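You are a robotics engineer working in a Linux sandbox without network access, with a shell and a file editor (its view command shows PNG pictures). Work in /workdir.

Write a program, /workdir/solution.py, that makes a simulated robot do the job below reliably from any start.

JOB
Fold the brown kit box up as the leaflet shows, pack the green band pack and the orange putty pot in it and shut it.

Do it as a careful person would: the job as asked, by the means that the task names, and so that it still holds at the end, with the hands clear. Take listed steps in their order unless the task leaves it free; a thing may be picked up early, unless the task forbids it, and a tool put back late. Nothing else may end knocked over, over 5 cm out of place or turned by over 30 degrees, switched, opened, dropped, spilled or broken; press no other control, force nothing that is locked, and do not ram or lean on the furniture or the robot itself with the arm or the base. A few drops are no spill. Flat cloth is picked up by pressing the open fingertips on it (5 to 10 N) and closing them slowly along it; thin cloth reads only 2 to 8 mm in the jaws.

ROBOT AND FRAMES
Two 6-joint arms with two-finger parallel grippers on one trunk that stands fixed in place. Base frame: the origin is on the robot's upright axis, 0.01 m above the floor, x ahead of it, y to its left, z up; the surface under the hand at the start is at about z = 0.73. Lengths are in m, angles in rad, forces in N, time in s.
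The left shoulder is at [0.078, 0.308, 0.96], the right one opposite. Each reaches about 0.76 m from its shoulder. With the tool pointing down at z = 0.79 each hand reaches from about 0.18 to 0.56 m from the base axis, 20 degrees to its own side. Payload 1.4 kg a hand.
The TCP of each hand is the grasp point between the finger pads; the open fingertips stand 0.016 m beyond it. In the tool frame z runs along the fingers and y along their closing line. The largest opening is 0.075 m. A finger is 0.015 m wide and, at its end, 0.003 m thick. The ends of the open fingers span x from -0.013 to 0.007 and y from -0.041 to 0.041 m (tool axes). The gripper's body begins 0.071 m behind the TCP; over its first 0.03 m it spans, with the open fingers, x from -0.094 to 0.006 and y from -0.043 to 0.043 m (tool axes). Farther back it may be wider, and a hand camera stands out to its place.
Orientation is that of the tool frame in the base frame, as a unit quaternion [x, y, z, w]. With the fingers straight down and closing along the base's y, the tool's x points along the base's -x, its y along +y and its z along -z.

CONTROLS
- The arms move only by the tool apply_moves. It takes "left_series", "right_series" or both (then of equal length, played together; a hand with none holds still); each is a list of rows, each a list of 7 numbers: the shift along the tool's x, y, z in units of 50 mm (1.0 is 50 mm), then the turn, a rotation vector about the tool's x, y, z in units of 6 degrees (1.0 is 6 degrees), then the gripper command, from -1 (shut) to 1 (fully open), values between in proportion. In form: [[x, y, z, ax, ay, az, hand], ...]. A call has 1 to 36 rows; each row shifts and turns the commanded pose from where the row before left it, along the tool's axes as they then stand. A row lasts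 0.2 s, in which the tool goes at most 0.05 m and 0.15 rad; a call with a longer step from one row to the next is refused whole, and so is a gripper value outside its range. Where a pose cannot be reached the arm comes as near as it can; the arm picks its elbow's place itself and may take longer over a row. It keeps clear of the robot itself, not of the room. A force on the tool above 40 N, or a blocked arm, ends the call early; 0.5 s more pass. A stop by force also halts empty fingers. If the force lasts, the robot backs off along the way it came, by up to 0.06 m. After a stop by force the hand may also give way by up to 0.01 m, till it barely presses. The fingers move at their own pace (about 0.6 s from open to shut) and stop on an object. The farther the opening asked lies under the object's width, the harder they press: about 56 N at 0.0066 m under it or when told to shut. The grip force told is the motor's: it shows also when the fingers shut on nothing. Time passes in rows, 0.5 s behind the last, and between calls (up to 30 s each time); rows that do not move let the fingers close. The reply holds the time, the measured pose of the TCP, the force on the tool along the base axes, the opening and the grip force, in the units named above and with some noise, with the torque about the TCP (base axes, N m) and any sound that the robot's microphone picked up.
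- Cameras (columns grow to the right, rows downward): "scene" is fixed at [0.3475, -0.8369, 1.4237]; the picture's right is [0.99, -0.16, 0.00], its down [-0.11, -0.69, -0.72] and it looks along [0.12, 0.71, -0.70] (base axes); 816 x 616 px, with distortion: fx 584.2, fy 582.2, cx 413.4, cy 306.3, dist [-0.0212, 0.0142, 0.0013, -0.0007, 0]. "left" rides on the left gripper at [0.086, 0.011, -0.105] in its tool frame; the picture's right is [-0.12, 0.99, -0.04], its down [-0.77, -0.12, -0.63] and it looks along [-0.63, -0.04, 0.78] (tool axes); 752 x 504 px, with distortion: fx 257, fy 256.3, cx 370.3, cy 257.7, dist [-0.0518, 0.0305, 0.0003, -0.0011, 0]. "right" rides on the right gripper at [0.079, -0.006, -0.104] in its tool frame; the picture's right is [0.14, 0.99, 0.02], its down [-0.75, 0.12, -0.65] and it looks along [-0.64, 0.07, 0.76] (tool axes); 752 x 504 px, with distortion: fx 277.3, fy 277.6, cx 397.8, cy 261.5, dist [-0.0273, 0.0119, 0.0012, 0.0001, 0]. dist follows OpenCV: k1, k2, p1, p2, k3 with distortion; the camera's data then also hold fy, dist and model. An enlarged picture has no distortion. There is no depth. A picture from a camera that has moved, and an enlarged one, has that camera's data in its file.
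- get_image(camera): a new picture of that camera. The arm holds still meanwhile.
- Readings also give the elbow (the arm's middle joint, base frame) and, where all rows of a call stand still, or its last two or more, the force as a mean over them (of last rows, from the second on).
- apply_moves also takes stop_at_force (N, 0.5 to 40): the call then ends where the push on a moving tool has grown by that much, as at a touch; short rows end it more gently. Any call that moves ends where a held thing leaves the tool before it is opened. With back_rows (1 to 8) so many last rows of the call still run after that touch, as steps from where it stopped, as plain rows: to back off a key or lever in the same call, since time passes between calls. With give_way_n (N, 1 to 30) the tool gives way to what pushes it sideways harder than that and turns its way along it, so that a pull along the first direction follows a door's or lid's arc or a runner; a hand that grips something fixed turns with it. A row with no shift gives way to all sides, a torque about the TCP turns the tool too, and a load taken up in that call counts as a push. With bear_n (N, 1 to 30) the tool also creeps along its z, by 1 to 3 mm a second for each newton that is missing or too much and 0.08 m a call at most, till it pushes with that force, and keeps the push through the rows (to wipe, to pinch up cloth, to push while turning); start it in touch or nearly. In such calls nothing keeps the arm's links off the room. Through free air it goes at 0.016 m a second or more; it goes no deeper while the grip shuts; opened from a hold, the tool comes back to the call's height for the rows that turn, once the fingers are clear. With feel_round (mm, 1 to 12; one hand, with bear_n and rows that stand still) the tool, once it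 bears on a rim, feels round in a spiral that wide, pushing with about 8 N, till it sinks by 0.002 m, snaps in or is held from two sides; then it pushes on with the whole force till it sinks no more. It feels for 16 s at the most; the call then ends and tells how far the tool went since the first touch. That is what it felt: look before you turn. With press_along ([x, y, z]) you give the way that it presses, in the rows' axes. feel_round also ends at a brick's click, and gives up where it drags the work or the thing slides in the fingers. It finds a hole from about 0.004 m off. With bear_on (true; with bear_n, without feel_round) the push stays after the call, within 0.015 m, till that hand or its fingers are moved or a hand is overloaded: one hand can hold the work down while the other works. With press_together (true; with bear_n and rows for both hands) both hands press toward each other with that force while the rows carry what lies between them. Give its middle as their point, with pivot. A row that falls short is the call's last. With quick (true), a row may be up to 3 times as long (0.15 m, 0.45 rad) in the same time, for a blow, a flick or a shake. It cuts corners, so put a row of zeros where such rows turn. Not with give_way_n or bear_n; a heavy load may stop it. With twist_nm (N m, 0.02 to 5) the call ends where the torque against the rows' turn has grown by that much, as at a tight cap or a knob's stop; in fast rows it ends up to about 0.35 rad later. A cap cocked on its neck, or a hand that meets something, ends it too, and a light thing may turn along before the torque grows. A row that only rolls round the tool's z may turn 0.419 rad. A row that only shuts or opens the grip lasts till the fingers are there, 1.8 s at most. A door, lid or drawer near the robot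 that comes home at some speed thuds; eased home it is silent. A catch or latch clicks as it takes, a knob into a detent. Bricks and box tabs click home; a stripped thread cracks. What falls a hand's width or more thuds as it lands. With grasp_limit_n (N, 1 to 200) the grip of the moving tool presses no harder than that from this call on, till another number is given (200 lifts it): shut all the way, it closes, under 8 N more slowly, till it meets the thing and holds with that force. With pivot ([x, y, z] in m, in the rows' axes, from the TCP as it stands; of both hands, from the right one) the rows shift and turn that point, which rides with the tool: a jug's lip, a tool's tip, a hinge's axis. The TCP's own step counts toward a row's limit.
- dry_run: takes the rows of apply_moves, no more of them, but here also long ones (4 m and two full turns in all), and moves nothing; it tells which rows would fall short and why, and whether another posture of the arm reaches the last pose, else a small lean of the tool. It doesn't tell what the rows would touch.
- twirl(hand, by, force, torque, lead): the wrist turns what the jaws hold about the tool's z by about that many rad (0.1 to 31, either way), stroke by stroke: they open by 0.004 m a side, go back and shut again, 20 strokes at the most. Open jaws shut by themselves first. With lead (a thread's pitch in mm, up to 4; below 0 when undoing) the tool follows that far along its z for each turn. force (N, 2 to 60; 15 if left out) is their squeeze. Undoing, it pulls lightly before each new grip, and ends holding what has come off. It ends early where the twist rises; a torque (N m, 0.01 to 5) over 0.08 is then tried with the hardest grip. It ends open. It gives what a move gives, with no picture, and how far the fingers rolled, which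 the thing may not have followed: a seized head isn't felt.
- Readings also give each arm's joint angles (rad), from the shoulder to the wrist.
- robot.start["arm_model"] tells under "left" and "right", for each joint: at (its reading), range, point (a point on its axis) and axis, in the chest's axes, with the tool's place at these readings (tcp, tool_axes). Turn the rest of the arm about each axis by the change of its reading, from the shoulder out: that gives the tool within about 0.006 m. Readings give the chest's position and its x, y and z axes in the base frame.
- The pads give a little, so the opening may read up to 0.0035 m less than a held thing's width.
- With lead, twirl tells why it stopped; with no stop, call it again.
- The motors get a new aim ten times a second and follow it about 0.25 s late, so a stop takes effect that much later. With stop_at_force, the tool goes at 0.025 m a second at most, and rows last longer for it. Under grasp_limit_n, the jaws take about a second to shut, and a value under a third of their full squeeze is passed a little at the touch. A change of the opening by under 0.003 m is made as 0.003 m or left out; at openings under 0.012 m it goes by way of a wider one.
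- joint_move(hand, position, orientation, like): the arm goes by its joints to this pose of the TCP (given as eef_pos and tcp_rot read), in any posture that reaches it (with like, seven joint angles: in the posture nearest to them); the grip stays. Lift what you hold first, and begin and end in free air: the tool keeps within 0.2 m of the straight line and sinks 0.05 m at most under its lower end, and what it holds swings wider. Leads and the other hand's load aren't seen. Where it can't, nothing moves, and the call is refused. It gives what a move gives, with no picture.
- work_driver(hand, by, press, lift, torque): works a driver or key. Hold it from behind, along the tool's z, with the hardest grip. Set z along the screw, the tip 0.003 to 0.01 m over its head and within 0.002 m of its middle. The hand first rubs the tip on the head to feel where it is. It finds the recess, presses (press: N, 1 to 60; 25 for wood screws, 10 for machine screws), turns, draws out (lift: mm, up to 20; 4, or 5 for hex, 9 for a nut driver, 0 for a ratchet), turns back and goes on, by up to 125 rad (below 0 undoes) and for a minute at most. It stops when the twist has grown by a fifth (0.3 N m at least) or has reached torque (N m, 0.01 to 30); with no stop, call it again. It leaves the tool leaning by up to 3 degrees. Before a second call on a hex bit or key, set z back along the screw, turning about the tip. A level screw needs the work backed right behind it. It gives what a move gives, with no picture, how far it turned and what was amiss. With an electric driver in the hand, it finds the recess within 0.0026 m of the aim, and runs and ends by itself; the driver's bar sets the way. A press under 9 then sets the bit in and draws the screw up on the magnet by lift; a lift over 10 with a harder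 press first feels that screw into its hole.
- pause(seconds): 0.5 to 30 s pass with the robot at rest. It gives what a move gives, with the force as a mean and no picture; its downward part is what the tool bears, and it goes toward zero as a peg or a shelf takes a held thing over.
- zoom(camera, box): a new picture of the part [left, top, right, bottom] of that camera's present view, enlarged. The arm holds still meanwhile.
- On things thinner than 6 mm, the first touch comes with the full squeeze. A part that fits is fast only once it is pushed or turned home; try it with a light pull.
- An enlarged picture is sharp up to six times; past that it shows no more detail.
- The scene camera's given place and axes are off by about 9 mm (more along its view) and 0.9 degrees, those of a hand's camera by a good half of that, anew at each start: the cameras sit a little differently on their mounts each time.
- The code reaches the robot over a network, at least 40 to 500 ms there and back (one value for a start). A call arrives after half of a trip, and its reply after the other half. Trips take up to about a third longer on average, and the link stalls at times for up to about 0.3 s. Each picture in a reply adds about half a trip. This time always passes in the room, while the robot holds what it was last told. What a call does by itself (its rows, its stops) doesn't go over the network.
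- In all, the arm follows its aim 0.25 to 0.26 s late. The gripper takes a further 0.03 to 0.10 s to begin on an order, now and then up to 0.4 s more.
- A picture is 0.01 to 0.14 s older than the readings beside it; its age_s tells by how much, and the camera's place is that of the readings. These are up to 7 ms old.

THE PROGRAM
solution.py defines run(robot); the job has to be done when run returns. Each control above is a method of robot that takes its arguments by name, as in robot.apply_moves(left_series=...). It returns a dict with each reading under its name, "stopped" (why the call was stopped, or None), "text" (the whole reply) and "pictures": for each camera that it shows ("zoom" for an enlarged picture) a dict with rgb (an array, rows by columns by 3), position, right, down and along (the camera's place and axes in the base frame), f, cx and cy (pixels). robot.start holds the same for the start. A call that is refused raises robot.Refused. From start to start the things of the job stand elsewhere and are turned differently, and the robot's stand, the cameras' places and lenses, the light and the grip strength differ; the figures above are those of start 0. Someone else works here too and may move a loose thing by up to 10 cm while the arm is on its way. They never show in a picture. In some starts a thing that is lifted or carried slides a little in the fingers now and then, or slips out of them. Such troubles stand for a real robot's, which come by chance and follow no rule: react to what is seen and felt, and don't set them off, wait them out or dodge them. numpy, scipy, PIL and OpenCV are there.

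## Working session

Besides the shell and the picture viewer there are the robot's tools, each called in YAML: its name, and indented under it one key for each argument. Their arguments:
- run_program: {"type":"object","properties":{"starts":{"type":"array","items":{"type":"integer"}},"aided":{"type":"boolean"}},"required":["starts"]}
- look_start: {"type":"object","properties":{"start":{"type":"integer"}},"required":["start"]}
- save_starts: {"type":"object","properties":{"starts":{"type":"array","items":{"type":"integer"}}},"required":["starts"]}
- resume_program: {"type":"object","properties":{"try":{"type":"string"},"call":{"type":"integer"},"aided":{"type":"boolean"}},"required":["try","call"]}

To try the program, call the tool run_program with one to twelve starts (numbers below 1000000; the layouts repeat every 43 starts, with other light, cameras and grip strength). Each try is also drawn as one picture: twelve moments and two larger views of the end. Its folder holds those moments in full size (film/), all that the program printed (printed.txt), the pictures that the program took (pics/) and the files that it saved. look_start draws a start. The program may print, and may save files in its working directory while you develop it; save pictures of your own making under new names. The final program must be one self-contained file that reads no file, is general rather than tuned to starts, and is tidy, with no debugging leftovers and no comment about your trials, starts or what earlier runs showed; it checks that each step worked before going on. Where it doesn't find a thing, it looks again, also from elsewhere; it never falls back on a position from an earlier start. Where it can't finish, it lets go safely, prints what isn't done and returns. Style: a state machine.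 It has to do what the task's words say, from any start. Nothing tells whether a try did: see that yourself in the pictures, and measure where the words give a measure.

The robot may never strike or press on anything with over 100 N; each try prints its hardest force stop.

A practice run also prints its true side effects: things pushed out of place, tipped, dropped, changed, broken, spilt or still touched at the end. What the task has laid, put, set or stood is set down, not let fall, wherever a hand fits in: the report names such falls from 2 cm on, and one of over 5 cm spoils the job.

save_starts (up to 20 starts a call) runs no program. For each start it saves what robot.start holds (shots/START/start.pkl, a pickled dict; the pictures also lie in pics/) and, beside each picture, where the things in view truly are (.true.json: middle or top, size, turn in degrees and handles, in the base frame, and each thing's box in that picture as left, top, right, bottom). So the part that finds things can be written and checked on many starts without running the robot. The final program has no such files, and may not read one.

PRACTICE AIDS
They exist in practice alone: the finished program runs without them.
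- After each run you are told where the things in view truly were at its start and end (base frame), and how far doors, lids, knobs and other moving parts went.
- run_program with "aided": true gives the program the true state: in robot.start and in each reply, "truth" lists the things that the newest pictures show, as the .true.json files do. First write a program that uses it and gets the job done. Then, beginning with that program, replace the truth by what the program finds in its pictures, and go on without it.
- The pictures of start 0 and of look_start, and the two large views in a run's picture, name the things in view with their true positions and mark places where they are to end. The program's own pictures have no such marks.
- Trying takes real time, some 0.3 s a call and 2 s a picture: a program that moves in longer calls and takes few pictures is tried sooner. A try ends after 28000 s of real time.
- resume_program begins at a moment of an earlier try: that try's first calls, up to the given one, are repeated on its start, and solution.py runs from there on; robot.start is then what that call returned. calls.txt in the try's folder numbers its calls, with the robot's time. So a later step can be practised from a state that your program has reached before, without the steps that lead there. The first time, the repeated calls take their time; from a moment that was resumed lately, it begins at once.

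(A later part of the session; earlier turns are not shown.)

```bash
cd /workdir && cat src/g_strokes.py src/h_skills.py
```

```text
# ----------------------------------------------------------------------------
# Strokes: where a hand is, in the box's frame, at each angle of the panel that it folds
# ----------------------------------------------------------------------------

PLAY = 4 * MM
FINGER = 3 * MM


def panel_frame(name, angles):
    if name == "floor":
        return np.eye(4)
    panel = PANELS[name]
    return panel_frame(panel.parent, angles) @ turn_about(panel.hinge, panel.axis, angles.get(name, 0.0))


class Hold:
    """Shut fingers that press flat card onto the table."""

    def __init__(self, hand, spot, rot):
        self.hand, self.spot, self.tip = hand, np.r_[spot, 0] * MM, lowest_tip(rot)
        self.local = tip_pose(self.spot + HALF_CARD * Z, rot, self.tip)

    def __repr__(self):
        return f"Hold {self.hand} {self.spot*1000} lean {np.degrees(-self.local[:2,2])} x {self.local[:2,0]}"


class Stroke:
    """The jaws stand across the hinge of a base panel; the outer finger is the one beyond it."""

    radius = 38 * MM

    def __init__(self, hand, base, along, flip, pitch):
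        self.hand, self.base, self.along, self.flip = hand, PANELS[base], along, flip
        across = flip * self.base.outward
        self.upright = spin(self.base.outward, pitch) @ np.array([np.cross(Z, across), across, -Z]).T
        self.cost = abs(pitch) * 0.25 * MM + abs(along) * 0.03
        self.text = f"{type(self).__name__} {hand} {base} along {along} flip {flip} pitch {pitch}"

    def __repr__(self):
        return self.text + f" lean {getattr(self,'lean','')} gap {getattr(self,'gap','')}"

    def attitude(self, lean):
        return spin(self.base.axis, lean) @ self.upright

    def outer_tip(self, gap):
        return lowest_tip(self.upright, self.flip * gap / 2)

    def inner_tip(self, gap):
        return self.outer_tip(-gap)

    def command(self, box, angle, force):
        """The pose and opening under which the working finger pushes with this force."""
        point, rot, gap, way = self.station(angle)
        pose = box @ tip_pose(point + way * [1, 1, 0] * PLAY * min(force, 1), rot, self.tip(gap))
        return pressing(self.hand, pose, box[:3, :3] @ way * force, self.tip(gap)), gap

    def clear(self, box, angle, back, up=0.0):
        """The pose and opening with the working finger drawn back from the card."""
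        point, rot, gap, way = self.station(angle)
        return box @ tip_pose(point - unit(way * [1, 1, 0]) * back + up * Z, rot, self.tip(gap)), gap

    def progress(self, box, pose, gap, near):
        tip, angles = apply(inverse(box) @ pose, self.tip(gap)), near + np.arange(-40, 41)
        misses = [np.linalg.norm(point + way * [1, 1, 0] * PLAY - tip)
                  for point, _, _, way in map(self.station, angles)]
        return angles[np.argmin(misses)], min(misses)


class Push(Stroke):
    """The outer finger carries the edge of the last of some hinged panels up and over."""

    def __init__(self, hand, along, flip, pitch, lean, gap, hinges, keys, depth):
        super().__init__(hand, hinges[-1], along, flip, pitch)
        self.lean, self.gap, self.hinges, self.depth = lean, gap, hinges, depth
        self.keys, self.touching, self.tip = np.array(keys, float), hinges, self.outer_tip

    def angles(self, angle):
        return {name: np.interp(angle, self.keys.sum(1), key) for name, key in zip(self.hinges, self.keys.T)}

    def station(self, angle):
        pose, rot = panel_frame(self.hinges[-1], self.angles(angle)), self.attitude(self.lean)
        edge = apply(pose, self.base.spot(self.base.length, self.along, -HALF_CARD))
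        depth = np.interp(angle, (60, 90), (min(self.depth, 14 * MM), 14 * MM))
        point = edge - depth * spin(self.base.axis, max(angle, 90 + self.lean)) @ self.base.outward
        return point, rot, self.gap, spin(self.base.axis, max(angle, 90 - angle / 3)) @ Z


class Prise(Push):
    """The outer fingertip presses against the cut edge of flat card and lifts it by friction."""

    def station(self, angle):
        return *super().station(angle)[:3], spin(self.base.axis, 90 + max(angle - 16, -angle / 4)) @ Z


class Tuck(Stroke):
    """The inner finger takes an ear round, and the jaws squeeze it towards its side."""

    def __init__(self, hand, flip, pitch, lean, ear, side_angle):
        self.name, self.ear, self.lean, self.side_angle = ear, PANELS[ear], lean, side_angle
        super().__init__(hand, self.ear.parent, 0.0, flip, pitch)
        self.touching, self.tip = (ear, self.ear.parent), self.inner_tip

    def angles(self, angle):
        return {self.ear.parent: np.interp(angle, (0, 50), (self.side_angle, 90 + self.lean)), self.name: angle}

    def station(self, angle):
        pose, rot = panel_frame(self.name, self.angles(angle)), self.attitude(self.lean)
        side, way = panel_frame(self.ear.parent, self.angles(angle)), pose[:3, 2]
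        finger = np.array([(x, -self.flip * y, z) for z, back, thick in ((16, -4, 3), (0, -18, 6))
                           for x in (back, 7) for y in (0, thick)]) * MM
        finger = (finger - self.tip(0)) @ rot.T
        point = apply(pose, self.ear.spot(self.radius, 0, -HALF_CARD) + 5 * MM * self.base.outward)
        outward = pose[:3, :3] @ self.ear.outward
        point = point - outward * (finger @ outward).mean() - way * (finger @ way).max()
        gap = apply(inverse(side), point)[2] + HALF_CARD + np.interp(angle, (112, 135), (20 * MM, 0))
        return point, rot, np.clip(gap, 15 * MM, OPEN), way


class Roll(Push):
    """The inner finger takes the inner wall over and down while the outer one backs the front wall."""

    def __init__(self, hand, along, flip, pitch, lean, keys):
        super().__init__(hand, along, flip, pitch, lean, None, FRONT, keys, None)
        self.tip, self.touching = self.inner_tip, FRONT + ("near front ear", "far front ear")

    def station(self, angle):
        pose = panel_frame("inner", self.angles(angle))
        lean = self.lean * np.interp(angle, (90, 150, 180, 235, 268), (0.5, 1, 1, 0.45, 0))
        across = spin(self.base.axis, lean) @ Y
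        point = apply(pose, self.base.spot(32 * MM, self.along, -HALF_CARD))
        point = point + across * np.interp(angle - lean, (150, 200), (FINGER, 0))
        wall = PANELS["front"].hinge[1] + HALF_CARD + np.interp(angle, (90, 150, 185), (60 * MM, 35 * MM, 0))
        way = spin(self.base.axis, angle - 25) @ Z * np.interp(angle, (170, 200), (1, 0))
        return point, self.attitude(lean), np.clip((wall - point[1]) / across[1], 13 * MM, OPEN), way


class Grip(Stroke):
    """The jaws hold a wall upright by its faces."""

    def pose(self, box, out=0.0, up=0.0):
        return box @ tip_pose(self.base.spot(out, self.along, 26 * MM + up), self.upright)


FRONT = ("front", "rim", "inner")
BACK = ("back", "lid")


# ----------------------------------------------------------------------------
# Handling card
# ----------------------------------------------------------------------------

PITCHES = (0, 12, -12, 24, -24, 36, -36)
PRISE_FORCE, PRISE_ANGLE = 9.0, 42
ELASTIC = 11.5
AJAR = 0.045


def grid(xs, ys):
    return list(itertools.product(xs, ys))


class Hands(Rig):
    """The ways in which the robot handles the box."""

    keep = 0.64

    def hold_options(self, spots, force):
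        box, options = self.belief.box, []
        for hand in HANDS:
            space = self.space(hand, beside=[])
            away = 90 if hand == "left" else 270
            for spot, yaw, lean, towards in itertools.product(spots, range(0, 360, 45), (12, 26, 40), (0, -45, 45)):
                hold = Hold(hand, spot, attitude(yaw, away + towards - self.belief.yaw, lean))
                pose = box @ hold.local
                if space.reach(pose)[1] > TIGHT:
                    checks = [(space, pose, SHUT, pressing(hand, pose, -force * Z, hold.tip)),
                              (space, shifted(pose, 0.03 * Z), SHUT)]
                    options.append(Option(hold, lean * 0.25 * MM, checks))
        held = self.hold
        if held and any(np.allclose(held.spot[:2] / MM, spot) for spot in spots):
            options.append(Option(held, -5 * MM, [(self.space(held.hand, beside=[]), self.pose(held.hand),
                                                   SHUT, self.aim(held.hand))]))
        return options

    def stroke_options(self, strokes, stages):
        """Each stage is an angle of the stroke and the force with which the finger pushes there."""
        box, spaces = self.belief.box, {}

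        def checks(stroke):
            for number, (angle, force) in enumerate(stages):
                angles = stroke.angles(angle)
                key = (stroke.hand, *angles.items())
                if key not in spaces:
                    spaces[key] = self.space(stroke.hand, angles, stroke.touching, [])
                yield spaces[key], *stroke.clear(box, angle, 0), stroke.command(box, angle, force)[0]
                if number == 0:
                    for up in (0, 0.035):
                        yield spaces[key], *stroke.clear(box, angle, 8 * MM, up)

        return [Option(stroke, stroke.cost, checks(stroke)) for stroke in strokes]

    def take_places(self, strokes, stages, spots, force):
        """Chooses a stroke, holds the box down for it and brings the other hand over its start."""
        def off_line(stroke, hold):
            lever = (hold.spot - stroke.base.spot(0, stroke.along)) @ stroke.base.axis
            return abs(lever) * 0.025 * stages[0][1]

        stroke, hold = roomiest_pair(self.stroke_options(strokes, stages), self.hold_options(spots, force), off_line)
        if hold is not self.hold:
            self.lift_off()
            self.hold_down(hold, force)
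        self.travel(stroke.hand, *stroke.clear(self.belief.box, stages[0][0], 8 * MM, 0.035))
        self.look(stroke.hand)
        return stroke

    def hold_down(self, hold, force):
        hand = hold.hand
        self.park(OTHER[hand])
        self.travel(hand, shifted(self.belief.box @ hold.local, 0.03 * Z), SHUT)
        self.look(hand)
        self.land(hand, self.belief.box @ hold.local)
        self.felt_height(hand, hold.tip, HALF_CARD)
        self.hold, hold.pose = hold, self.belief.box @ hold.local
        hold.force = force
        self.move(hand, [self.brace(0 * Z)], 0.01)
        self.where(hand)
        self.belief.loosen_box(3 * MM, 1)

    def brace(self, push):
        """The holding hand's command against a push that is given in the box's frame."""
        hold = self.hold
        force = -0.7 * self.belief.box[:3, :3] @ (push * [1, 1, 0]) - hold.force * Z
        return pressing(hold.hand, hold.pose, force, hold.tip)

    def lift_off(self):
        if self.hold:
            hand, self.hold = self.hold.hand, None
            self.move(hand, [self.pose(hand), shifted(self.pose(hand), 0.04 * Z)], 0.015)
            self.belief.loosen_box(4 * MM, 1.5)

    def work(self, stroke, stages, step=0.012):
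        """Runs a stroke through these angles and forces, with the holding hand bracing against it."""
        box, rows = self.belief.box, []
        for angle, force in stages:
            rows.append({stroke.hand: stroke.command(box, angle, force),
                         self.hold.hand: self.brace(stroke.station(angle)[3] * force)})
        self.move_together(rows, step)

    def drive(self, stroke, angle, goal, force):
        """Takes a stroke on to the goal, pushing harder as long as the finger falls behind."""
        hand, most = stroke.hand, 2.5 * force + 1
        for _ in range(int((goal - angle) / 6) + 6):
            aim = min(angle + 16, goal)
            self.work(stroke, [((angle + aim) / 2, force), (aim, force)])
            angle, miss = stroke.progress(self.belief.box, self.pose(hand), self.gap(hand), aim)
            log('drive', round(aim), round(angle), round(force, 1), round(miss * 1000))
            if angle > goal - 3 or miss > 0.4 * stroke.radius:
                break
            force = np.clip(force + 150 * stroke.radius * np.radians(aim - angle), 0, most)
        return angle, force

    def ease_off(self, stroke, angle, force, rest):
        """Lets the crease set, follows the card back to where it rests, and lifts the hand."""
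        self.call("pause", seconds=4)
        self.where(stroke.hand);ang(self,stroke.hand)
        self.work(stroke, [(angle + (rest - angle) * share, min(force, 3) * (1 - share))
                           for share in np.linspace(0.1, 1, 7)], 0.02)
        self.move(stroke.hand, [stroke.clear(self.belief.box, rest, 10 * MM, up) for up in (0, 0.04)], 0.02)
        self.belief.loosen_box(4 * MM, 2)

    def pushes(self, kind, hinges, keys, depth=0.0):
        reach = np.ptp(PANELS[hinges[-1]].slab @ PANELS[hinges[-1]].axis) / 2
        panel = PANELS[hinges[-1]]
        edge = [(p - panel.hinge) @ panel.axis for p in panel.outline
                if (p - panel.hinge) @ panel.outward > panel.length - MM]
        alongs = np.linspace(min(edge) + 18 * MM, max(edge) - 18 * MM, 5).round(3)
        if hinges == FRONT:
            alongs = (-0.015, 0.0, 0.015)
        return [kind(*choice, hinges, keys, depth)
                for choice in itertools.product(HANDS, alongs, (1, -1), PITCHES, (-7,), (0.04, OPEN))]

    def prise(self, hinges, keys, spots, force=PRISE_FORCE):
        stroke = self.take_places(self.pushes(Prise, hinges, keys), [(0, force), (PRISE_ANGLE, force)], spots, 24)
        hand, belief = stroke.hand, self.belief
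        self.land(hand, stroke.clear(belief.box, 0, 7 * MM)[0])
        tip = stroke.tip(stroke.gap)
        self.felt_height(hand, tip, -HALF_CARD)
        rows = [(stroke.clear(belief.box, 0, 7 * MM), 0), (stroke.command(belief.box, 0, force + 1), force)]
        self.move_together([{hand: pressing(hand, pose, -3 * Z, tip),
                             OTHER[hand]: self.brace(-push * stroke.base.outward)} for (pose, _), push in rows], 0.01)
        self.where(hand)
        self.work(stroke, [(angle, force) for angle in np.linspace(0, PRISE_ANGLE, 7)[1:]], 0.025)
        self.ease_off(stroke, PRISE_ANGLE, force, 15)
        for name, angle in stroke.angles(14).items():
            belief.expect(name, angle, 6)
        self.look(hand)

    def push(self, hinges, keys, spots, peak, force=7.5):
        belief = self.belief
        start = sum(belief.angles[name] for name in hinges)
        panel = PANELS[hinges[-1]]
        depth = apply(panel_frame(hinges[-1], belief.angles), panel.spot(panel.length))[2] - 2 * MM
        stages = [(start, force), (max(start, 90), 4), (peak, 4)]
        stroke = self.take_places(self.pushes(Push, hinges, keys, depth), stages, spots, 24)
        self.settle(stroke.hand, stroke.clear(belief.box, start, 8 * MM)[0])
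        if start < 60:
            self.work(stroke, [(angle, np.interp(angle, (25, 60), (force, force * 0.6)))
                               for angle in np.linspace(start, 60, 8)])
        self.where(stroke.hand);ang(self,stroke.hand)
        angle, force = self.drive(stroke, max(start, 60), peak, force * 0.45)
        rests = {name: max(value - ELASTIC, 0) * self.keep for name, value in stroke.angles(angle).items()}
        self.ease_off(stroke, angle, force, sum(rests.values()))
        for name, value in rests.items():
            belief.expect(name, value, 8)
        self.look(stroke.hand)

    def tuck(self, ear, spots, peak):
        belief = self.belief
        start = belief.angles[ear] - 8
        strokes = [Tuck(*choice, ear, belief.angles[PANELS[ear].parent]) for choice in itertools.product(HANDS, (1, -1), PITCHES, (-9, -4))]
        stroke = self.take_places(strokes, [(start, 1), (90, 1.5), (peak, 1.5)], spots, 15)
        self.settle(stroke.hand, stroke.clear(belief.box, start, 8 * MM)[0])
        self.work(stroke, [(angle, 1) for angle in np.linspace(start, 90, 8)], 0.02)
        angle, force = self.drive(stroke, 90, peak, 1.2)
        rest = (angle - ELASTIC) * self.keep
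        self.ease_off(stroke, angle, force, rest)
        belief.expect(ear, rest, 8)
        belief.expect(PANELS[ear].parent, belief.angles[PANELS[ear].parent], 4)
        self.look(stroke.hand)

    def roll(self, spots):
        belief = self.belief
        now = [belief.angles[name] for name in FRONT]
        keys, start = [now, (75, 40, 40), (88, 46, 46), (90, 90, 90)], sum(now)
        strokes = [Roll(*choice, keys) for choice in
                   itertools.product(HANDS, (0, 0.015, -0.015), (1, -1), PITCHES, (-33, -26))]
        stroke = self.take_places(strokes, [(start, 1), (150, 3), (185, 3), (270, 0)], spots, 20)
        hand = stroke.hand
        self.settle(hand, stroke.clear(belief.box, start, 8 * MM)[0])
        angle, force = self.drive(stroke, start, 150, 1)
        self.where(hand);ang(self,hand)
        for a, b in ((150, 185), (185, 215), (215, 245), (245, 270)):
            self.work(stroke, [(angle, force) for angle in np.linspace(a, b, 5)])
            self.where(hand);ang(self,hand)
        self.move(hand, [SHUT, SHUT], grasp_limit_n=25)
        self.where(hand);ang(self,hand)
        self.move(hand, [0.04, shifted(self.aim(hand), 0.07 * Z)], 0.02, grasp_limit_n=200)
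        for name in FRONT:
            belief.expect(name, 90, 3)
        self.look(hand)

    def shift(self, walls, goal):
        """Slides the box to another place by one of its upright walls."""
        belief, options = self.belief, []
        self.lift_off()
        for hand, wall in itertools.product(HANDS, walls):
            places = [(self.space(hand, touching=[wall], beside=[], box=box), box) for box in (belief.box, goal)]
            for choice in itertools.product((0, 0.03, -0.03), (1, -1), PITCHES):
                grip = Grip(hand, wall, *choice)
                options.append(Option(grip, grip.cost, [(space, grip.pose(box, 6 * MM, up), AJAR)
                                                        for space, box in places for up in (0, 0.045)]))
        grip = roomiest(options)
        hand = grip.hand
        self.park(OTHER[hand])
        self.travel(hand, grip.pose(belief.box, 6 * MM, 0.045), AJAR)
        self.look(hand)
        box = belief.box
        self.move(hand, [grip.pose(box, 6 * MM, 0.04), grip.pose(box, 6 * MM), (grip.pose(box), SHUT), SHUT],
                  0.015, grasp_limit_n=30)
        self.where(hand)
        self.move(hand, [grip.pose(blend(box, goal, share), 0, 2 * MM) for share in np.linspace(0, 1, 6)]
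                  + [grip.pose(goal), (grip.pose(goal, 6 * MM), AJAR), AJAR, grip.pose(goal, 6 * MM, 0.06)], 0.012)
        belief.expect_box(*goal[:2, 3], np.degrees(rotvec(goal[:3, :3])[2]), 6 * MM, 3)
        self.look(hand, "scene")

    def viewpoint(self, hand, target, turn, sway, height):
        way = (target - SHOULDER[hand]) * [1, 1, 0]
        bearing = np.degrees(np.arctan2(way[1], way[0]))
        space, options = self.space(hand), []
        for back, lean, higher in itertools.product((0, 0.04, 0.08, 0.12, -0.04), (5, 20, 35), (0, 0.03, 0.06)):
            rot = spin(unit(way), sway) @ attitude(bearing + turn, bearing + 180, lean)
            pose = tip_pose(target - unit(way) * back + (height + higher) * Z, rot)
            options.append(Option(pose, abs(back) / 10 + lean * 0.1 * MM + higher / 10, [(space, pose, OPEN)]))
        return roomiest(options)

    def calibrate(self, hand):
        self.park(OTHER[hand])
        views = []
        for spot, turn, sway, height in (((0, 0, 0), 70, 15, 0.16), ((0.04, 0, 0), 0, 0, 0.19),
                                         ((0.06, 0.04, 0), -70, -15, 0.1)):
            self.travel(hand, self.viewpoint(hand, apply(self.belief.box, spot), turn, sway, height), OPEN)
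            views.append(self.picture(hand))
        find_fingertips(self.belief, hand, views)
        for view in views:
            fit_box(self.belief, [view])
```

```bash
cd /workdir && cat exp/harness.py exp/e15.py fake.py dev.py exp/fakehooks.py tmp/sf.py montage.py; ls runs | tail -5
```

```text
import pickle, os, time, traceback, copy, base64
np.set_printoptions(precision=1,suppress=True,linewidth=200)
_log=open('log.txt','w');_N=[0];_T={}
def log(*a): print(f'#{_N[0]}',*a,file=_log,flush=True)
_NAMES={'right side':'near','left side':'far','back wall':'back','front wall':'front','wall top':'rim','inner wall':'inner','lid':'lid','lid flap':'flap','right lid wing':'near wing','left lid wing':'far wing','right back ear':'near back ear','left back ear':'far back ear','right front ear':'near front ear','left front ear':'far front ear','brown kit box':'B'}
def _short(n): return ''.join(w[0] for w in n.split()) if ' ' in n else n
def _truth(r):
    T={}
    for t in r.get('truth') or []:
        n=t['name'].replace('brown kit box ','');T[_NAMES.get(n,n)]=t
    return T
_call=Rig.call
def call(self,control,**a):
    r=_call(self,control,**a);_N[0]+=1
    if control in('get_image','zoom'): _T.update(_truth(r))
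    elif control!='dry_run':
        ex=[l for l in r['text'].split('\n') if not l.startswith(('left_','right_','time_s','chest','left joints','right joints'))]
        if ex or r['stopped']: log('TEXT',r['stopped'],ex)
    return r
Rig.call=call
def where(self,*hands):
    Bi=inverse(self.belief.box)
    for h in hands: log(f't{self.reply["time_s"]}',h,'tip',apply(Bi@self.pose(h),TIP)*1000,'lag',Bi[:3,:3]@self.lag(h)*1000,'F',Bi[:3,:3]@self.reply[h+'_ft_force'],'gap',round(self.gap(h)*1000,1),self.reply[h+'_gripper_force'],'tilt',np.degrees((Bi@self.pose(h))[:2,2]*-1))
Rig.where=where
def _vget(self):
    d={k:v for k,v in self.__dict__.items() if k not in('smooth','debug','rgb','hidden')}
    d['jpg']=cv2.imencode('.jpg',self.rgb,[cv2.IMWRITE_JPEG_QUALITY,96,cv2.IMWRITE_JPEG_SAMPLING_FACTOR,cv2.IMWRITE_JPEG_SAMPLING_FACTOR_444])[1];d['hid']=cv2.imencode('.png',self.hidden)[1];return d
def _vset(d):
    v=View.__new__(View);d=dict(d);v.rgb=cv2.imdecode(d.pop('jpg'),1);v.hidden=cv2.imdecode(d.pop('hid'),0);v.__dict__.update(d);v.smooth=cv2.GaussianBlur(v.rgb.astype(np.float32),(0,0),0.8)+8;return v
_fit=fit_box
def fit_box(belief,views,*a,**k):
    pickle.dump(dict(belief=copy.deepcopy(belief.__dict__),views=[_vget(v) for v in views],truth=dict(_T),a=a,k=k),open(f'fit{_N[0]:03d}.pkl','wb'))
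    out=_fit(belief,views,*a,**k);A=belief.angles
    s=' '.join(f"{_short(n)}={A[n]:.0f}"+(f"~{belief.doubt(n):.0f}" if belief.doubt(n)>2 else '')+(f"/{_T[n]['now']:.0f}" if n in _T else '') for n in HINGES if abs(A[n])>1.5 or abs(_T.get(n,{}).get('now',0))>1.5)
    b=_T.get('B')
    log('fit',' '.join(f'{v.name[0]}{m:.0f}/{t:.0f}' for v,(m,t) in zip(views,out)),'box',(belief.box[:3,3]*1000).round(0),f'{belief.yaw:.1f}',*(['d',((belief.box[:3,3]-b['centre'])*1000).round(0),round((belief.yaw-b['yaw'])%360-180),f"tilt{b['tilt']}" if b['tilt'] else ''] if b else []),s)
    _T.clear()
    return out
class _P(pickle.Pickler):
    def persistent_id(s,o):
        if o is _ROBOT[0]: return ('robot',)
        if isinstance(o,View): return ('view',_vget(o))
        if isinstance(o,type) and globals().get(o.__name__) is o and o.__module__==__name__: return ('cls',o.__name__)
class _U(pickle.Unpickler):
    def persistent_load(s,p): return _ROBOT[0] if p[0]=='robot' else _vset(p[1]) if p[0]=='view' else globals()[p[1]]
_ROBOT=[None]
def save(obj,tag=''):
    with open(f'ck{_N[0]:03d}.pkl','wb') as f: _P(f).dump((obj,_N[0]))
    log('CHECKPOINT',tag)
def restore(robot,path):
    _ROBOT[0]=robot;obj,_N[0]=_U(open('/workdir/runs/'+path,'rb')).load();return obj
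def peek(rig,*names):
    """a fit that starts from the true angles"""
    views=[rig.picture(n) for n in names or ['scene']]
    for n in HINGES:
        if n in _T and abs(_T[n]['now']-rig.belief.angles[n])>1: rig.belief.expect(n,_T[n]['now'],1)
    rig.belief.loosen_box(.004,1.5);fit_box(rig.belief,views)
def run(robot):
    _ROBOT[0]=robot
    try: main(robot)
    except Exception: log(traceback.format_exc())
def ang(g,*cams):
    for c in cams: g.call('get_image',camera=c)
    s=' '.join(f"{_short(n)}={_T[n]['now']:.1f}" for n in HINGES if n in _T and abs(_T[n]['now'])>.6);_T.clear();log(f't{g.reply["time_s"]}',s)
def seed(robot):
    g=Hands(robot);T=_truth(robot.start);t=T['B'];b=g.belief
    b.expect_box(*t['centre'][:2],t['yaw']%360-180,.01,2);b.mean[2]=.74
    fit_box(b,[g.picture('scene')])
    fy=apply(b.box,[[.085,.19,0],[-.085,.19,0]])[:,1].max();by=apply(b.box,[0,-.333,0])[1]
    g.obstacles['left']=(block((0,1),(fy+.025,1),(0,g.table+.125)),(-.02,0));g.obstacles['right']=(block((.2,1),(-1,by),(0,g.table+.13)),(-.02,0))
    for h in HANDS: g.calibrate(h)
    return g
Rig.look=peek
Rig.hold=None
FLOOR=grid((-45,0,45),(-50,0,50))
def steps(g):
    S=[]
    for s in('far','near'):
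        S+=[lambda s=s:g.prise((s,),[(0,),(180,)],FLOOR),lambda s=s:g.push((s,),[(0,),(180,)],FLOOR,133)]
    S.append(lambda:g.shift(['near','far'],frame(spin(Z,8),(.405,-.172,g.belief.box[2,3]))))
    wide=grid((-60,0,60),(-180,-110,-50,50,110))
    for e in('far back ear','near back ear','far front ear','near front ear'): S.append(lambda e=e:g.tuck(e,wide,143))
    sp=grid((-45,0,45),(-55,-30))
    S+=[lambda:g.prise(FRONT,[(0,0,0),(0,90,90)],sp,7),lambda:g.push(FRONT,[(0,0,0),(0,25,25),(10,29,29),(30,30,30),(50,33,33),(65,40,40),(85,48,48)],sp,175,4),lambda:g.roll(sp)]
    return S
def main(robot):
    g=seed(robot) if 'FAKE' in globals() else restore(robot,CK)
    for i,f in list(enumerate(steps(g)))[getattr(g,'step',0):]:
        f();g.step=i+1;save(g,g.step)
"""offline kinematic stand-in: python3 fake.py starts... (uses solution.py); no physics, no vision"""
import os;os.environ["OMP_NUM_THREADS"]=os.environ["OPENBLAS_NUM_THREADS"]="1"
import sys,pickle,glob,json,os,time
import numpy as np
from scipy.spatial.transform import Rotation as Ro
def load(s):
    os.makedirs(f'/workdir/tmp/fake{s}',exist_ok=True);os.chdir(f'/workdir/tmp/fake{s}')
    G={'__name__':'sol'};exec(compile(open('/workdir/solution.py').read(),'/workdir/solution.py','exec'),G)
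    st=pickle.load(open(f'/workdir/shots/{s}/start.pkl','rb'));T={}
    for f in glob.glob(f'/workdir/shots/{s}/pics/*.true.json'):
        d=json.load(open(f))
        for t in (d if isinstance(d,list) else d.get('things',d)): T[t['name']]=t
    st['truth']=list(T.values())
    class R:
        start=st;Refused=ValueError
        def __init__(s): s.r={k:v for k,v in st.items() if k!='truth'};s.r['text']='';s.r['stopped']=None;s.r['pictures']=dict(st['pictures'],zoom=st['pictures']['scene'])
        def apply_moves(s,**a):
            s.r=dict(s.r)
            for h in('left','right'):
                rows=a.get(h+'_series',[])
                for row in rows:
                    assert np.linalg.norm(row[:3])<=1.001 and np.linalg.norm(row[3:6])*6<=8.6,row
                    q=Ro.from_quat(s.r[h+'_tcp_rot']);s.r[h+'_eef_pos']=s.r[h+'_eef_pos']+q.apply(row[:3])*.05
                    s.r[h+'_tcp_rot']=(q*Ro.from_rotvec(np.radians(row[3:6])*6)).as_quat();s.r[h+'_finger_gap']=(row[6]+1)/2*.075
                    if G['solve_joints'](h,G['frame'](Ro.from_quat(s.r[h+'_tcp_rot']).as_matrix(),s.r[h+'_eef_pos']))[1]<-.02: G['log']('FAKE SHORT',h,G['solve_joints'](h,G['frame'](Ro.from_quat(s.r[h+'_tcp_rot']).as_matrix(),s.r[h+'_eef_pos'])))
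                if rows: n=len(rows)
            s.r['time_s']=round(s.r['time_s']+n*.2+1,1);return s.r
        def get_image(s,**a): return s.r
        zoom=pause=get_image
    G['fit_box']=lambda b,v,*a,**k:[(100,100)]*len(v);G['find_fingertips']=lambda *a:True;G['save']=lambda *a:0
    Rig=G['Rig'];Rig.picture=lambda s,n:s.scene
    Rig.land=lambda s,h,p,*a,**k:s.move(h,[p]);Rig.felt_height=lambda *a:0
    G['FAKE']=True
    if os.path.exists('/workdir/exp/fakehooks.py'): exec(compile(open('/workdir/exp/fakehooks.py').read(),'/workdir/exp/fakehooks.py','exec'),G)
    return G,R()
def one(s):
    G,r=load(s);t=time.time();G['run'](r);G['_log'].close()
    L=open('log.txt').read().split('\n')
    rooms=[l.split()[2] for l in L if ' roomiest ' in l]
    out=f"{s} cpu{time.time()-t:.0f} t{r.r['time_s']:.0f} n{G['_N'][0]} short{sum('FAKE SHORT' in l for l in L)} "+' '.join(f'{float(x):.0f}' for x in rooms)
    if any('Traceback' in l for l in L): out+='\n   '+' > '.join(l.split(', ')[-1][3:]+':'+l.split(', ')[-2][5:] for l in L if l.startswith('  File'))+' '+[l for l in L if l.strip()][-1]
    return out
if __name__=='__main__':
    from multiprocessing import Pool
    for o in Pool(2).imap(one,[int(a) for a in sys.argv[1:]] or range(20)): print(o,flush=True)
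import glob,pickle,sys,json,time,os
for f in sorted(glob.glob('/workdir/src/[a-z]_*.py')): exec(compile(open(f).read(),f,'exec'))
np.set_printoptions(precision=2,suppress=True,linewidth=200)
def dbg(view,scale=1):
    im=view.rgb[...,::-1].copy();sk,miss,top,met=view.debug
    for p,f,m in zip(sk.pixels,sk.free,met):
        cv2.circle(im,tuple(int(round(x*16)) for x in p),20,((0,255,0) if f else (255,255,0)) if m else ((0,0,255) if f else (255,0,255)),-1,cv2.LINE_AA,4)
    return im
def tile(ims,cols=3,w=600,out='/workdir/tmp/m.png'):
    h=max(int(i.shape[0]*w/i.shape[1]) for i in ims);rows=(len(ims)+cols-1)//cols;M=np.zeros((rows*h,cols*w,3),'u1')
    for k,i in enumerate(ims):
        i=cv2.resize(i,(w,int(i.shape[0]*w/i.shape[1])),interpolation=cv2.INTER_AREA);M[k//cols*h:k//cols*h+i.shape[0],k%cols*w:k%cols*w+w]=i
    cv2.imwrite(out,M)
def vset(d):
    v=View.__new__(View);d=dict(d);v.rgb=cv2.imdecode(d.pop('jpg'),1);v.hidden=cv2.imdecode(d.pop('hid'),0);v.__dict__.update(d);v.smooth=cv2.GaussianBlur(v.rgb.astype(np.float32),(0,0),0.8)+8;return v
def loadfit(f):
    d=pickle.load(open(f,'rb'));b=Belief.__new__(Belief);b.__dict__.update(d['belief']);return b,[vset(v) for v in d['views']],d
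_gap=Rig.gap
Rig.gap=lambda s,h:max(_gap(s,h),.002)
import sys;sys.path.insert(0,'/workdir')
from dev import *
ims=[]
for a in sys.argv[1:]:
    r,n=a.split(':');b,V,d=loadfit(glob.glob(f'/workdir/runs/{r}*/fit{int(n):03d}.pkl')[0])
    print(a,b.box[:3,3]*1000,np.sqrt(np.diag(b.cov)[:6])*1000,fit_box(b,V),b.box[:3,3]*1000)
    ims+=[dbg(v) for v in V]
tile(ims,2,750)
import sys
from PIL import Image, ImageDraw
def montage(files,out,cols=3,w=640,labels=None):
    ims=[Image.open(f).convert('RGB') if isinstance(f,str) else f for f in files]
    h=int(w*ims[0].height/ims[0].width)
    rows=(len(ims)+cols-1)//cols
    M=Image.new('RGB',(cols*w,rows*h))
    for i,im in enumerate(ims):
        im=im.resize((w,h),Image.LANCZOS)
        d=ImageDraw.Draw(im); d.text((3,3),labels[i] if labels else (files[i][-40:] if isinstance(files[i],str) else str(i)),fill=(255,255,0))
        M.paste(im,((i%cols)*w,(i//cols)*h))
    M.save(out)
if __name__=='__main__':
    montage(sys.argv[4:],sys.argv[1],int(sys.argv[2]),int(sys.argv[3]))
024_start0
025_start0
026_start0
027_start0
028_start0
```

View /workdir/start0/pics/000_scene.png

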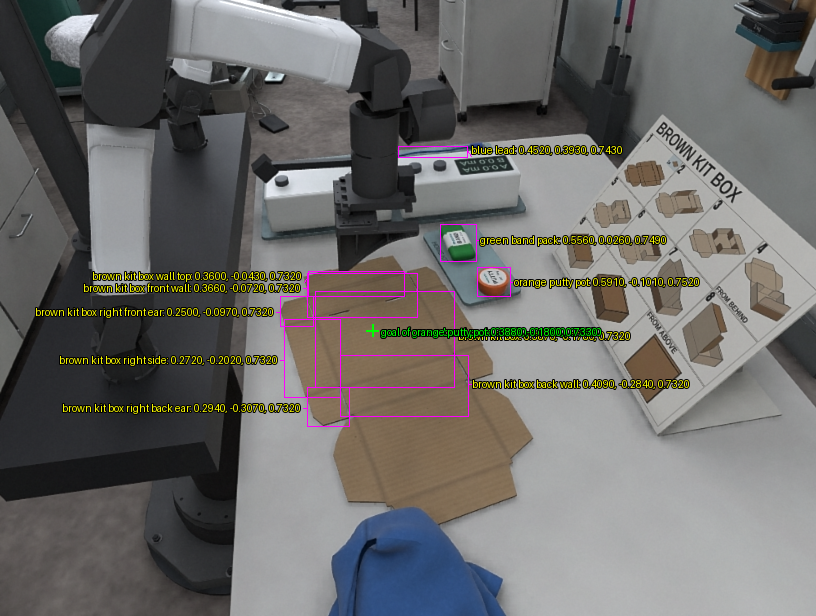

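```bash
cd /workdir && ./L 028 | cut -c1-230; ls runs/028_start0 | head -50
```

```text
/workdir/runs/028_start0
#97 roomiest 0.0
#101 fit r104/106 box [375 -171 732] 13.8 d [-17 4 0] 1 near=75/74 far=73/73
#102 t201.6 right tip [-91.6 0.8 25.1] lag [-0.1 0.8 -0.9] F [-0.5 -0.4 1.6] gap 10.3 0.1 tilt [-0.1 -0.3]
#105 fit r117/118 s266/285 box [407 -170 732] 8.5 d [-17 4 0] 0 near=75/75 far=72/72
#105 CHECKPOINT 5
#105 roomiest -23.0 Tuck right far along 0.0 flip -1 pitch 0 lean -4 gap Hold left [-60 110 0] lean [1.8 11.8] x [-1 0]
#109 fit l180/186 box [411 -173 732] 8.4 d [-13 1 0] 0 near=75/75 far=72/72
#115 t228.6 left tip [-63.5 110.2 1] lag [-1.4 3.1 5.5] F [-3 6.6 9.1] gap 0.0 43.2 tilt [2 11.3]
#115 felt -0.1
#116 t229.9 left tip [-63.3 113.1 -1.1] lag [-5.6 -20 16.2] F [1.2 -1.1 18.4] gap 0.0 43.2 tilt [1.6 11.4]
#118 fit r58/77 box [418 -176 733] 6.1 d [-6 -1 1] -2 near=75/74 far=72/72
#122 drive 106 92 1.2 17
#123 t247.1 right tip [103.2 -84.5 32] lag [14.3 -6 1.6] F [-1.3 -2.1 -0.2] gap 59.7 0.0 tilt [0.7 0.4]
#124 t247.1 lid=1.0 near=74.4 far=110.3 fbe=1.7
#127 fit r113/129 box [410 -185 733] 6.3 d [-10 -7 1] 0 near=75/74 far=72/73
#127 CHECKPOINT 6
#127 roomiest -0.3 Tuck right near along 0.0 flip 1 pitch 0 lean -9 gap Hold left [-60 110 0] lean [1.8 11.8] x [-1 0]
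#129 fit r68/97 box [406 -180 733] 6.2 d [-14 -2 1] 0 near=75/74 far=72/73
#133 drive 106 87 1.2 12 | 103 93 3.1 14 | 109 112 4.0 18
#136 t271.7 right tip [-105.4 -80.2 27.3] lag [-9.8 -13.5 -2] F [-2.3 -5.8 2.9] gap 60.0 0.2 tilt [-5.3 -0.9]
#137 t271.7 lid=1.6 near=107.7 nbe=4.4 far=72.8 fbe=0.9
#140 fit r100/158 box [407 -176 733] 9.0 d [-19 -3 1] 0 near=77/74 nbe=3/3 far=73/73
#140 CHECKPOINT 7
#140 roomiest -35.2 Tuck right far along 0.0 flip 1 pitch 12 lean -4 gap Hold left [-60 110 0] lean [-7 9.6] x [-0.7 -0.7]
#144 fit l115/128 box [411 -171 734] 8.4 d [-14 2 2] 0 near=75/74 nbe=3/3 far=73/73
#149 t291.0 left tip [-63.1 108.6 1.1] lag [-2.8 2.9 3.8] F [-2.3 3.1 8] gap 0.0 42.6 tilt [-6.6 9.3]
#149 felt -0.0
#150 t292.7 left tip [-64.6 112.3 -1.3] lag [8.2 -32.7 18.6] F [1 -3.4 14.8] gap 0.0 42.9 tilt [-6.5 9]
#152 fit r107/143 box [430 -180 734] 6.5 d [4 -6 2] -1 near=74/74 nbe=3/3 far=71/73
#156 drive 106 108 1.2 4 | 124 129 1.0 6 | 143 143 0.5 5
#159 t314.4 right tip [81.5 57.6 28.3] lag [-1.6 -0.5 -5.1] F [1.5 0.6 -2.2] gap 33.4 0.0 tilt [4 -11.3]
#160 t314.4 near=74.5 nbe=3.3 far=72.0 ffe=-1.5 fbe=0.9
#163 fit r81/105 box [417 -171 734] 8.1 d [-9 3 2] 0 near=74/74 nbe=3/3 far=73/72
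#163 CHECKPOINT 8
#163 roomiest -46.2 Tuck right near along 0.0 flip -1 pitch -24 lean -9 gap Hold left [60 50 0] lean [-15.1 20.1] x [-0.6 0.6]
#167 fit l85/109 box [412 -176 733] 7.9 d [-14 -2 1] 0 near=74/74 nbe=3/3 far=72/72 ffe=-2/-2
#172 t339.4 left tip [63.7 47.1 3.9] lag [-0.1 3.6 4.2] F [-4.7 6.4 6.5] gap 0.0 43.1 tilt [-15.2 19.8]
#172 felt -0.2
#173 t341.1 left tip [61.6 50.9 -0.8] lag [19.9 -28.6 24] F [1.4 -2.8 18.6] gap 0.0 43.6 tilt [-15 19.5]
#175 fit r66/73 box [410 -168 734] 8.3 d [-16 6 2] 0 near=74/74 nbe=3/3 far=72/72 ffe=-2/-2
#179 drive 106 85 1.2 13 | 101 86 3.3 13 | 102 90 4.0 17
#182 t360.5 right tip [-106.3 91.4 30.8] lag [-12.4 12.1 5] F [-3.9 4.3 1.1] gap 60.0 0.1 tilt [-4.5 -23.7]
#183 t360.5 near=113.7 nfe=4.1 nbe=2.0 far=72.0 ffe=-1.5 fbe=0.9
#186 fit r76/86 box [412 -171 734] 9.3 d [-18 4 2] 0 near=77/74 nbe=2/2 far=72/72 ffe=-2/-2
#186 CHECKPOINT 9
#186 Traceback (most recent call last): >run:1460 >main:1489 ><lambda>:1484 >prise:1286 >take_places:1211 >roomiest_pair:818
<run_path>.Trouble: the hands have no room for the next step


calls.txt
ck105.pkl
ck127.pkl
ck140.pkl
ck163.pkl
ck186.pkl
film
film.png
fit101.pkl
fit105.pkl
fit109.pkl
fit118.pkl
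fit127.pkl
fit129.pkl
fit140.pkl
fit144.pkl
fit152.pkl
fit163.pkl
fit167.pkl
fit175.pkl
fit186.pkl
log.txt
pics
printed.txt
solution.py
```

```bash
cd /workdir && cat tmp/am.py; echo ------; cat tmp/am2.py; grep -n "joint" runs/028_start0/calls.txt | head -2; sed -n 116,119p runs/028_start0/calls.txt | cut -c1-300; ls runs/028_start0/pics | head -8; cat $(ls runs/028_start0/pics/*right.json | head -1)
```

```text
import sys;sys.path.insert(0,'/workdir')
from dev import *
import copy
out=[]
for f in sorted(sum([glob.glob(f'/workdir/runs/{r}/fit*.pkl') for r in sys.argv[2:]],[])):
    b,V,d=loadfit(f);v=V[0];T=d['truth']
    if v.name=='scene' or 'B' not in T: continue
    b.forget(0,b.mean[0],.008);b.forget(1,b.mean[1],.008);b.forget(2,b.mean[2],.005)
    for k in(3,4,5): b.forget(k,b.mean[k],.025)
    (m,t),=fit_box(b,[v],10)
    rel=inverse(b.box)@b.camera(v)[0]
    box=frame(spin(Z,T['B']['yaw']-180),T['B']['centre'])
    out.append((f[14:17]+f[-7:-4],v.name,v.read@inverse(b.mount[v.name]),b.mount[v.name],box@rel,m/t,box))
pickle.dump(out,open(sys.argv[1],'wb'));print(len(out))
------
import sys;sys.path.insert(0,'/workdir')
from dev import *
from scipy.optimize import least_squares
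D=pickle.load(open(sys.argv[1],'rb'))
for h in HANDS:
    S=[d for d in D if d[1]==h and d[5]>.72]
    Q=[solve_joints(h,d[2])[0] for d in S];W=[weight_torques(h,q) for q in Q]
    def res(p,mode):
        R=[]
        for d,q,w in zip(S,Q,W):
            qq=q+p[:6]+p[6:12]*w+(p[24:30]*np.tanh((w+p[30:36]*10)/.05) if mode&1 else 0)+(p[36:42]*q if mode&2 else 0)
            tool=twist(p[18:24])@forward(h,qq);true=d[4]@inverse(d[3]@twist(p[12:18]))
            R.append(np.r_[(apply(true,TIP)-apply(tool,TIP))*1000,np.degrees(rotvec(true[:3,:3]@tool[:3,:3].T))*2])
        return np.r_[np.ravel(R),p/.03]
    for mode in range(4):
        r=least_squares(res,np.zeros(42),args=(mode,),loss='soft_l1',f_scale=2,max_nfev=15);R=r.fun[:-42].reshape(-1,6)
        print(h,len(S),mode,'rms',R.std(0),'max',abs(R).max(0));print('  off',np.degrees(r.x[:6]),'sag',np.degrees(r.x[7:11]),'play',np.degrees(r.x[25:29]),r.x[33:35]*10,'gain',r.x[36:]*100)
    if '-v' in sys.argv:
        for d,q,w,e in zip(S,Q,W,R):
            if abs(e).max()>4: print(d[0],q,w[3:5],e.round(0))
116 229.9 s apply_moves
117 236.4 s apply_moves
118 236.6 s get_image
119 238.1 s apply_moves
124_right.json
124_right.png
130_right.json
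130_right.png
134_right.json
134_right.png
135_zoom.json
135_zoom.png
{"position": [0.2706, -0.2349, 0.9502], "right": [0.8979, 0.3835, 0.2158], "down": [0.3034, -0.8947, 0.3279], "along": [0.3188, -0.2289, -0.9198], "f": 277.3, "cx": 397.8, "cy": 261.5, "fy": 277.6, "dist": [-0.0273, 0.0119, 0.0012, 0.0001, 0], "model": "radial", "age_s": 0.106}
```

```bash
cd /workdir && python3 tmp/sf.py 028:118 028:152 028:129 028:175; ls tmp/*.pkl; python3 tmp/am2.py $(ls -t tmp/*.pkl | head -1) -v
```

```text
028:118 [ 411.48 -172.98  732.5 ] [ 4.    4.    2.67  0.97  0.97 26.18] [(np.float64(56.63202483137627), np.float64(78.37381351546061))] [ 418.42 -176.2   732.89]
028:152 [ 410.93 -170.56  733.52] [ 4.    4.    2.58  0.96  0.97 26.18] [(np.float64(114.52116019797563), np.float64(143.16760217173461))] [ 429.94 -179.82  734.08]
028:129 [ 410.35 -184.96  733.18] [ 4.    4.    2.66  0.97  0.97 26.18] [(np.float64(66.79014709650656), np.float64(97.31720093429017))] [ 405.58 -179.58  732.93]
028:175 [ 412.38 -175.53  733.33] [ 4.    4.    2.56  0.96  0.97 26.18] [(np.float64(65.60714293529851), np.float64(72.81334101699942))] [ 410.35 -168.01  733.56]
tmp/am0.pkl
tmp/cal.pkl
left 10 0 rms [1.54 1.08 1.12 0.36 0.41 0.9 ] max [2.74 3.05 2.14 0.72 0.81 1.7 ]
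  off [ 0.07  0.65 -0.12  1.26 -0.08  0.55] sag [-0.09  0.22 -0.18  0.5 ] play [0. 0. 0. 0.] [0. 0.] gain [0. 0. 0. 0. 0. 0.]
left 10 1 rms [1.54 1.09 1.13 0.31 0.38 0.75] max [2.79 3.06 2.13 0.61 0.78 1.37]
  off [ 0.1   0.4  -0.03  0.64 -0.13  0.5 ] sag [-0.09  0.2  -0.09  0.03] play [ 0.4  -0.03  0.64  0.13] [0.   0.02] gain [0. 0. 0. 0. 0. 0.]
left 10 2 rms [1.48 1.12 1.   0.34 0.28 0.41] max [2.45 3.23 2.11 0.6  0.62 0.79]
  off [-0.04  1.03  0.55  0.52 -0.29  0.51] sag [-0.21  0.3   0.21 -0.14] play [ 0.  0. -0.  0.] [-0. -0.] gain [-0.3  -0.37 -1.52  0.24 -0.9  -0.72]
left 10 3 rms [1.42 1.13 1.   0.33 0.27 0.42] max [2.49 3.28 2.13 0.57 0.65 0.8 ]
  off [-0.    0.73  0.36  0.28  0.01  0.49] sag [-0.25  0.27  0.18  0.04] play [ 0.73  0.36  0.28 -0.44] [0.   0.07] gain [-0.14 -0.31 -1.84  0.01 -1.57 -0.73]
right 38 0 rms [4.19 2.93 1.64 0.91 1.04 1.02] max [18.51 12.5   7.35  2.5   4.34  1.91]
  off [-0.27  2.67 -1.8   4.84  0.34  0.56] sag [0.02 0.12 0.28 2.3 ] play [0. 0. 0. 0.] [0. 0.] gain [0. 0. 0. 0. 0. 0.]
right 38 1 rms [4.24 2.96 1.67 0.79 1.07 1.  ] max [18.78 12.81  7.62  2.55  4.43  1.95]
  off [-0.27  0.77 -0.74  2.43  0.28  0.68] sag [ 0.04  0.1   0.47 -0.  ] play [ 0.77 -0.74  2.44  0.42] [-0.03  0.02] gain [0. 0. 0. 0. 0. 0.]
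right 38 2 rms [3.76 2.84 1.49 0.72 1.07 1.18] max [17.14 10.85  5.98  2.28  5.13  2.52]
  off [-0.08  4.53  0.34  2.09  0.49  0.58] sag [-0.1  -0.23  1.84  0.44] play [ 0.  0.  0. -0.] [0. 0.] gain [-2.08 -1.4  -1.56  1.59 -0.7   0.18]
right 38 3 rms [4.04 2.81 1.61 0.55 1.13 1.16] max [18.54 11.13  6.63  2.06  5.21  2.52]
  off [0.02 1.05 0.26 1.54 0.48 0.69] sag [-0.08 -0.14  1.18 -0.12] play [1.05 0.26 1.55 0.35] [-0.    0.03] gain [-2.04 -0.84 -1.5   0.64  0.47  0.18]
024047 [-0.12  1.37 -1.15  1.29 -0.   -0.25] [0.35 0.01] [-12.  11.  -2.  -0.  -1.   1.]
028118 [ 0.16  1.19 -0.91  1.29  0.01 -1.57] [0.28 0.02] [-4.  6.  2.  0. -3.  1.]
028140 [ 0.14  0.01  0.94  0.39  0.   -1.55] [0.61 0.02] [ 5. -3.  2.  0.  0.  1.]
028152 [ 0.37  1.27 -1.03  1.29  0.22  1.76] [ 0.34 -0.13] [-19.  10.   7.   2.  -5.   2.]
```

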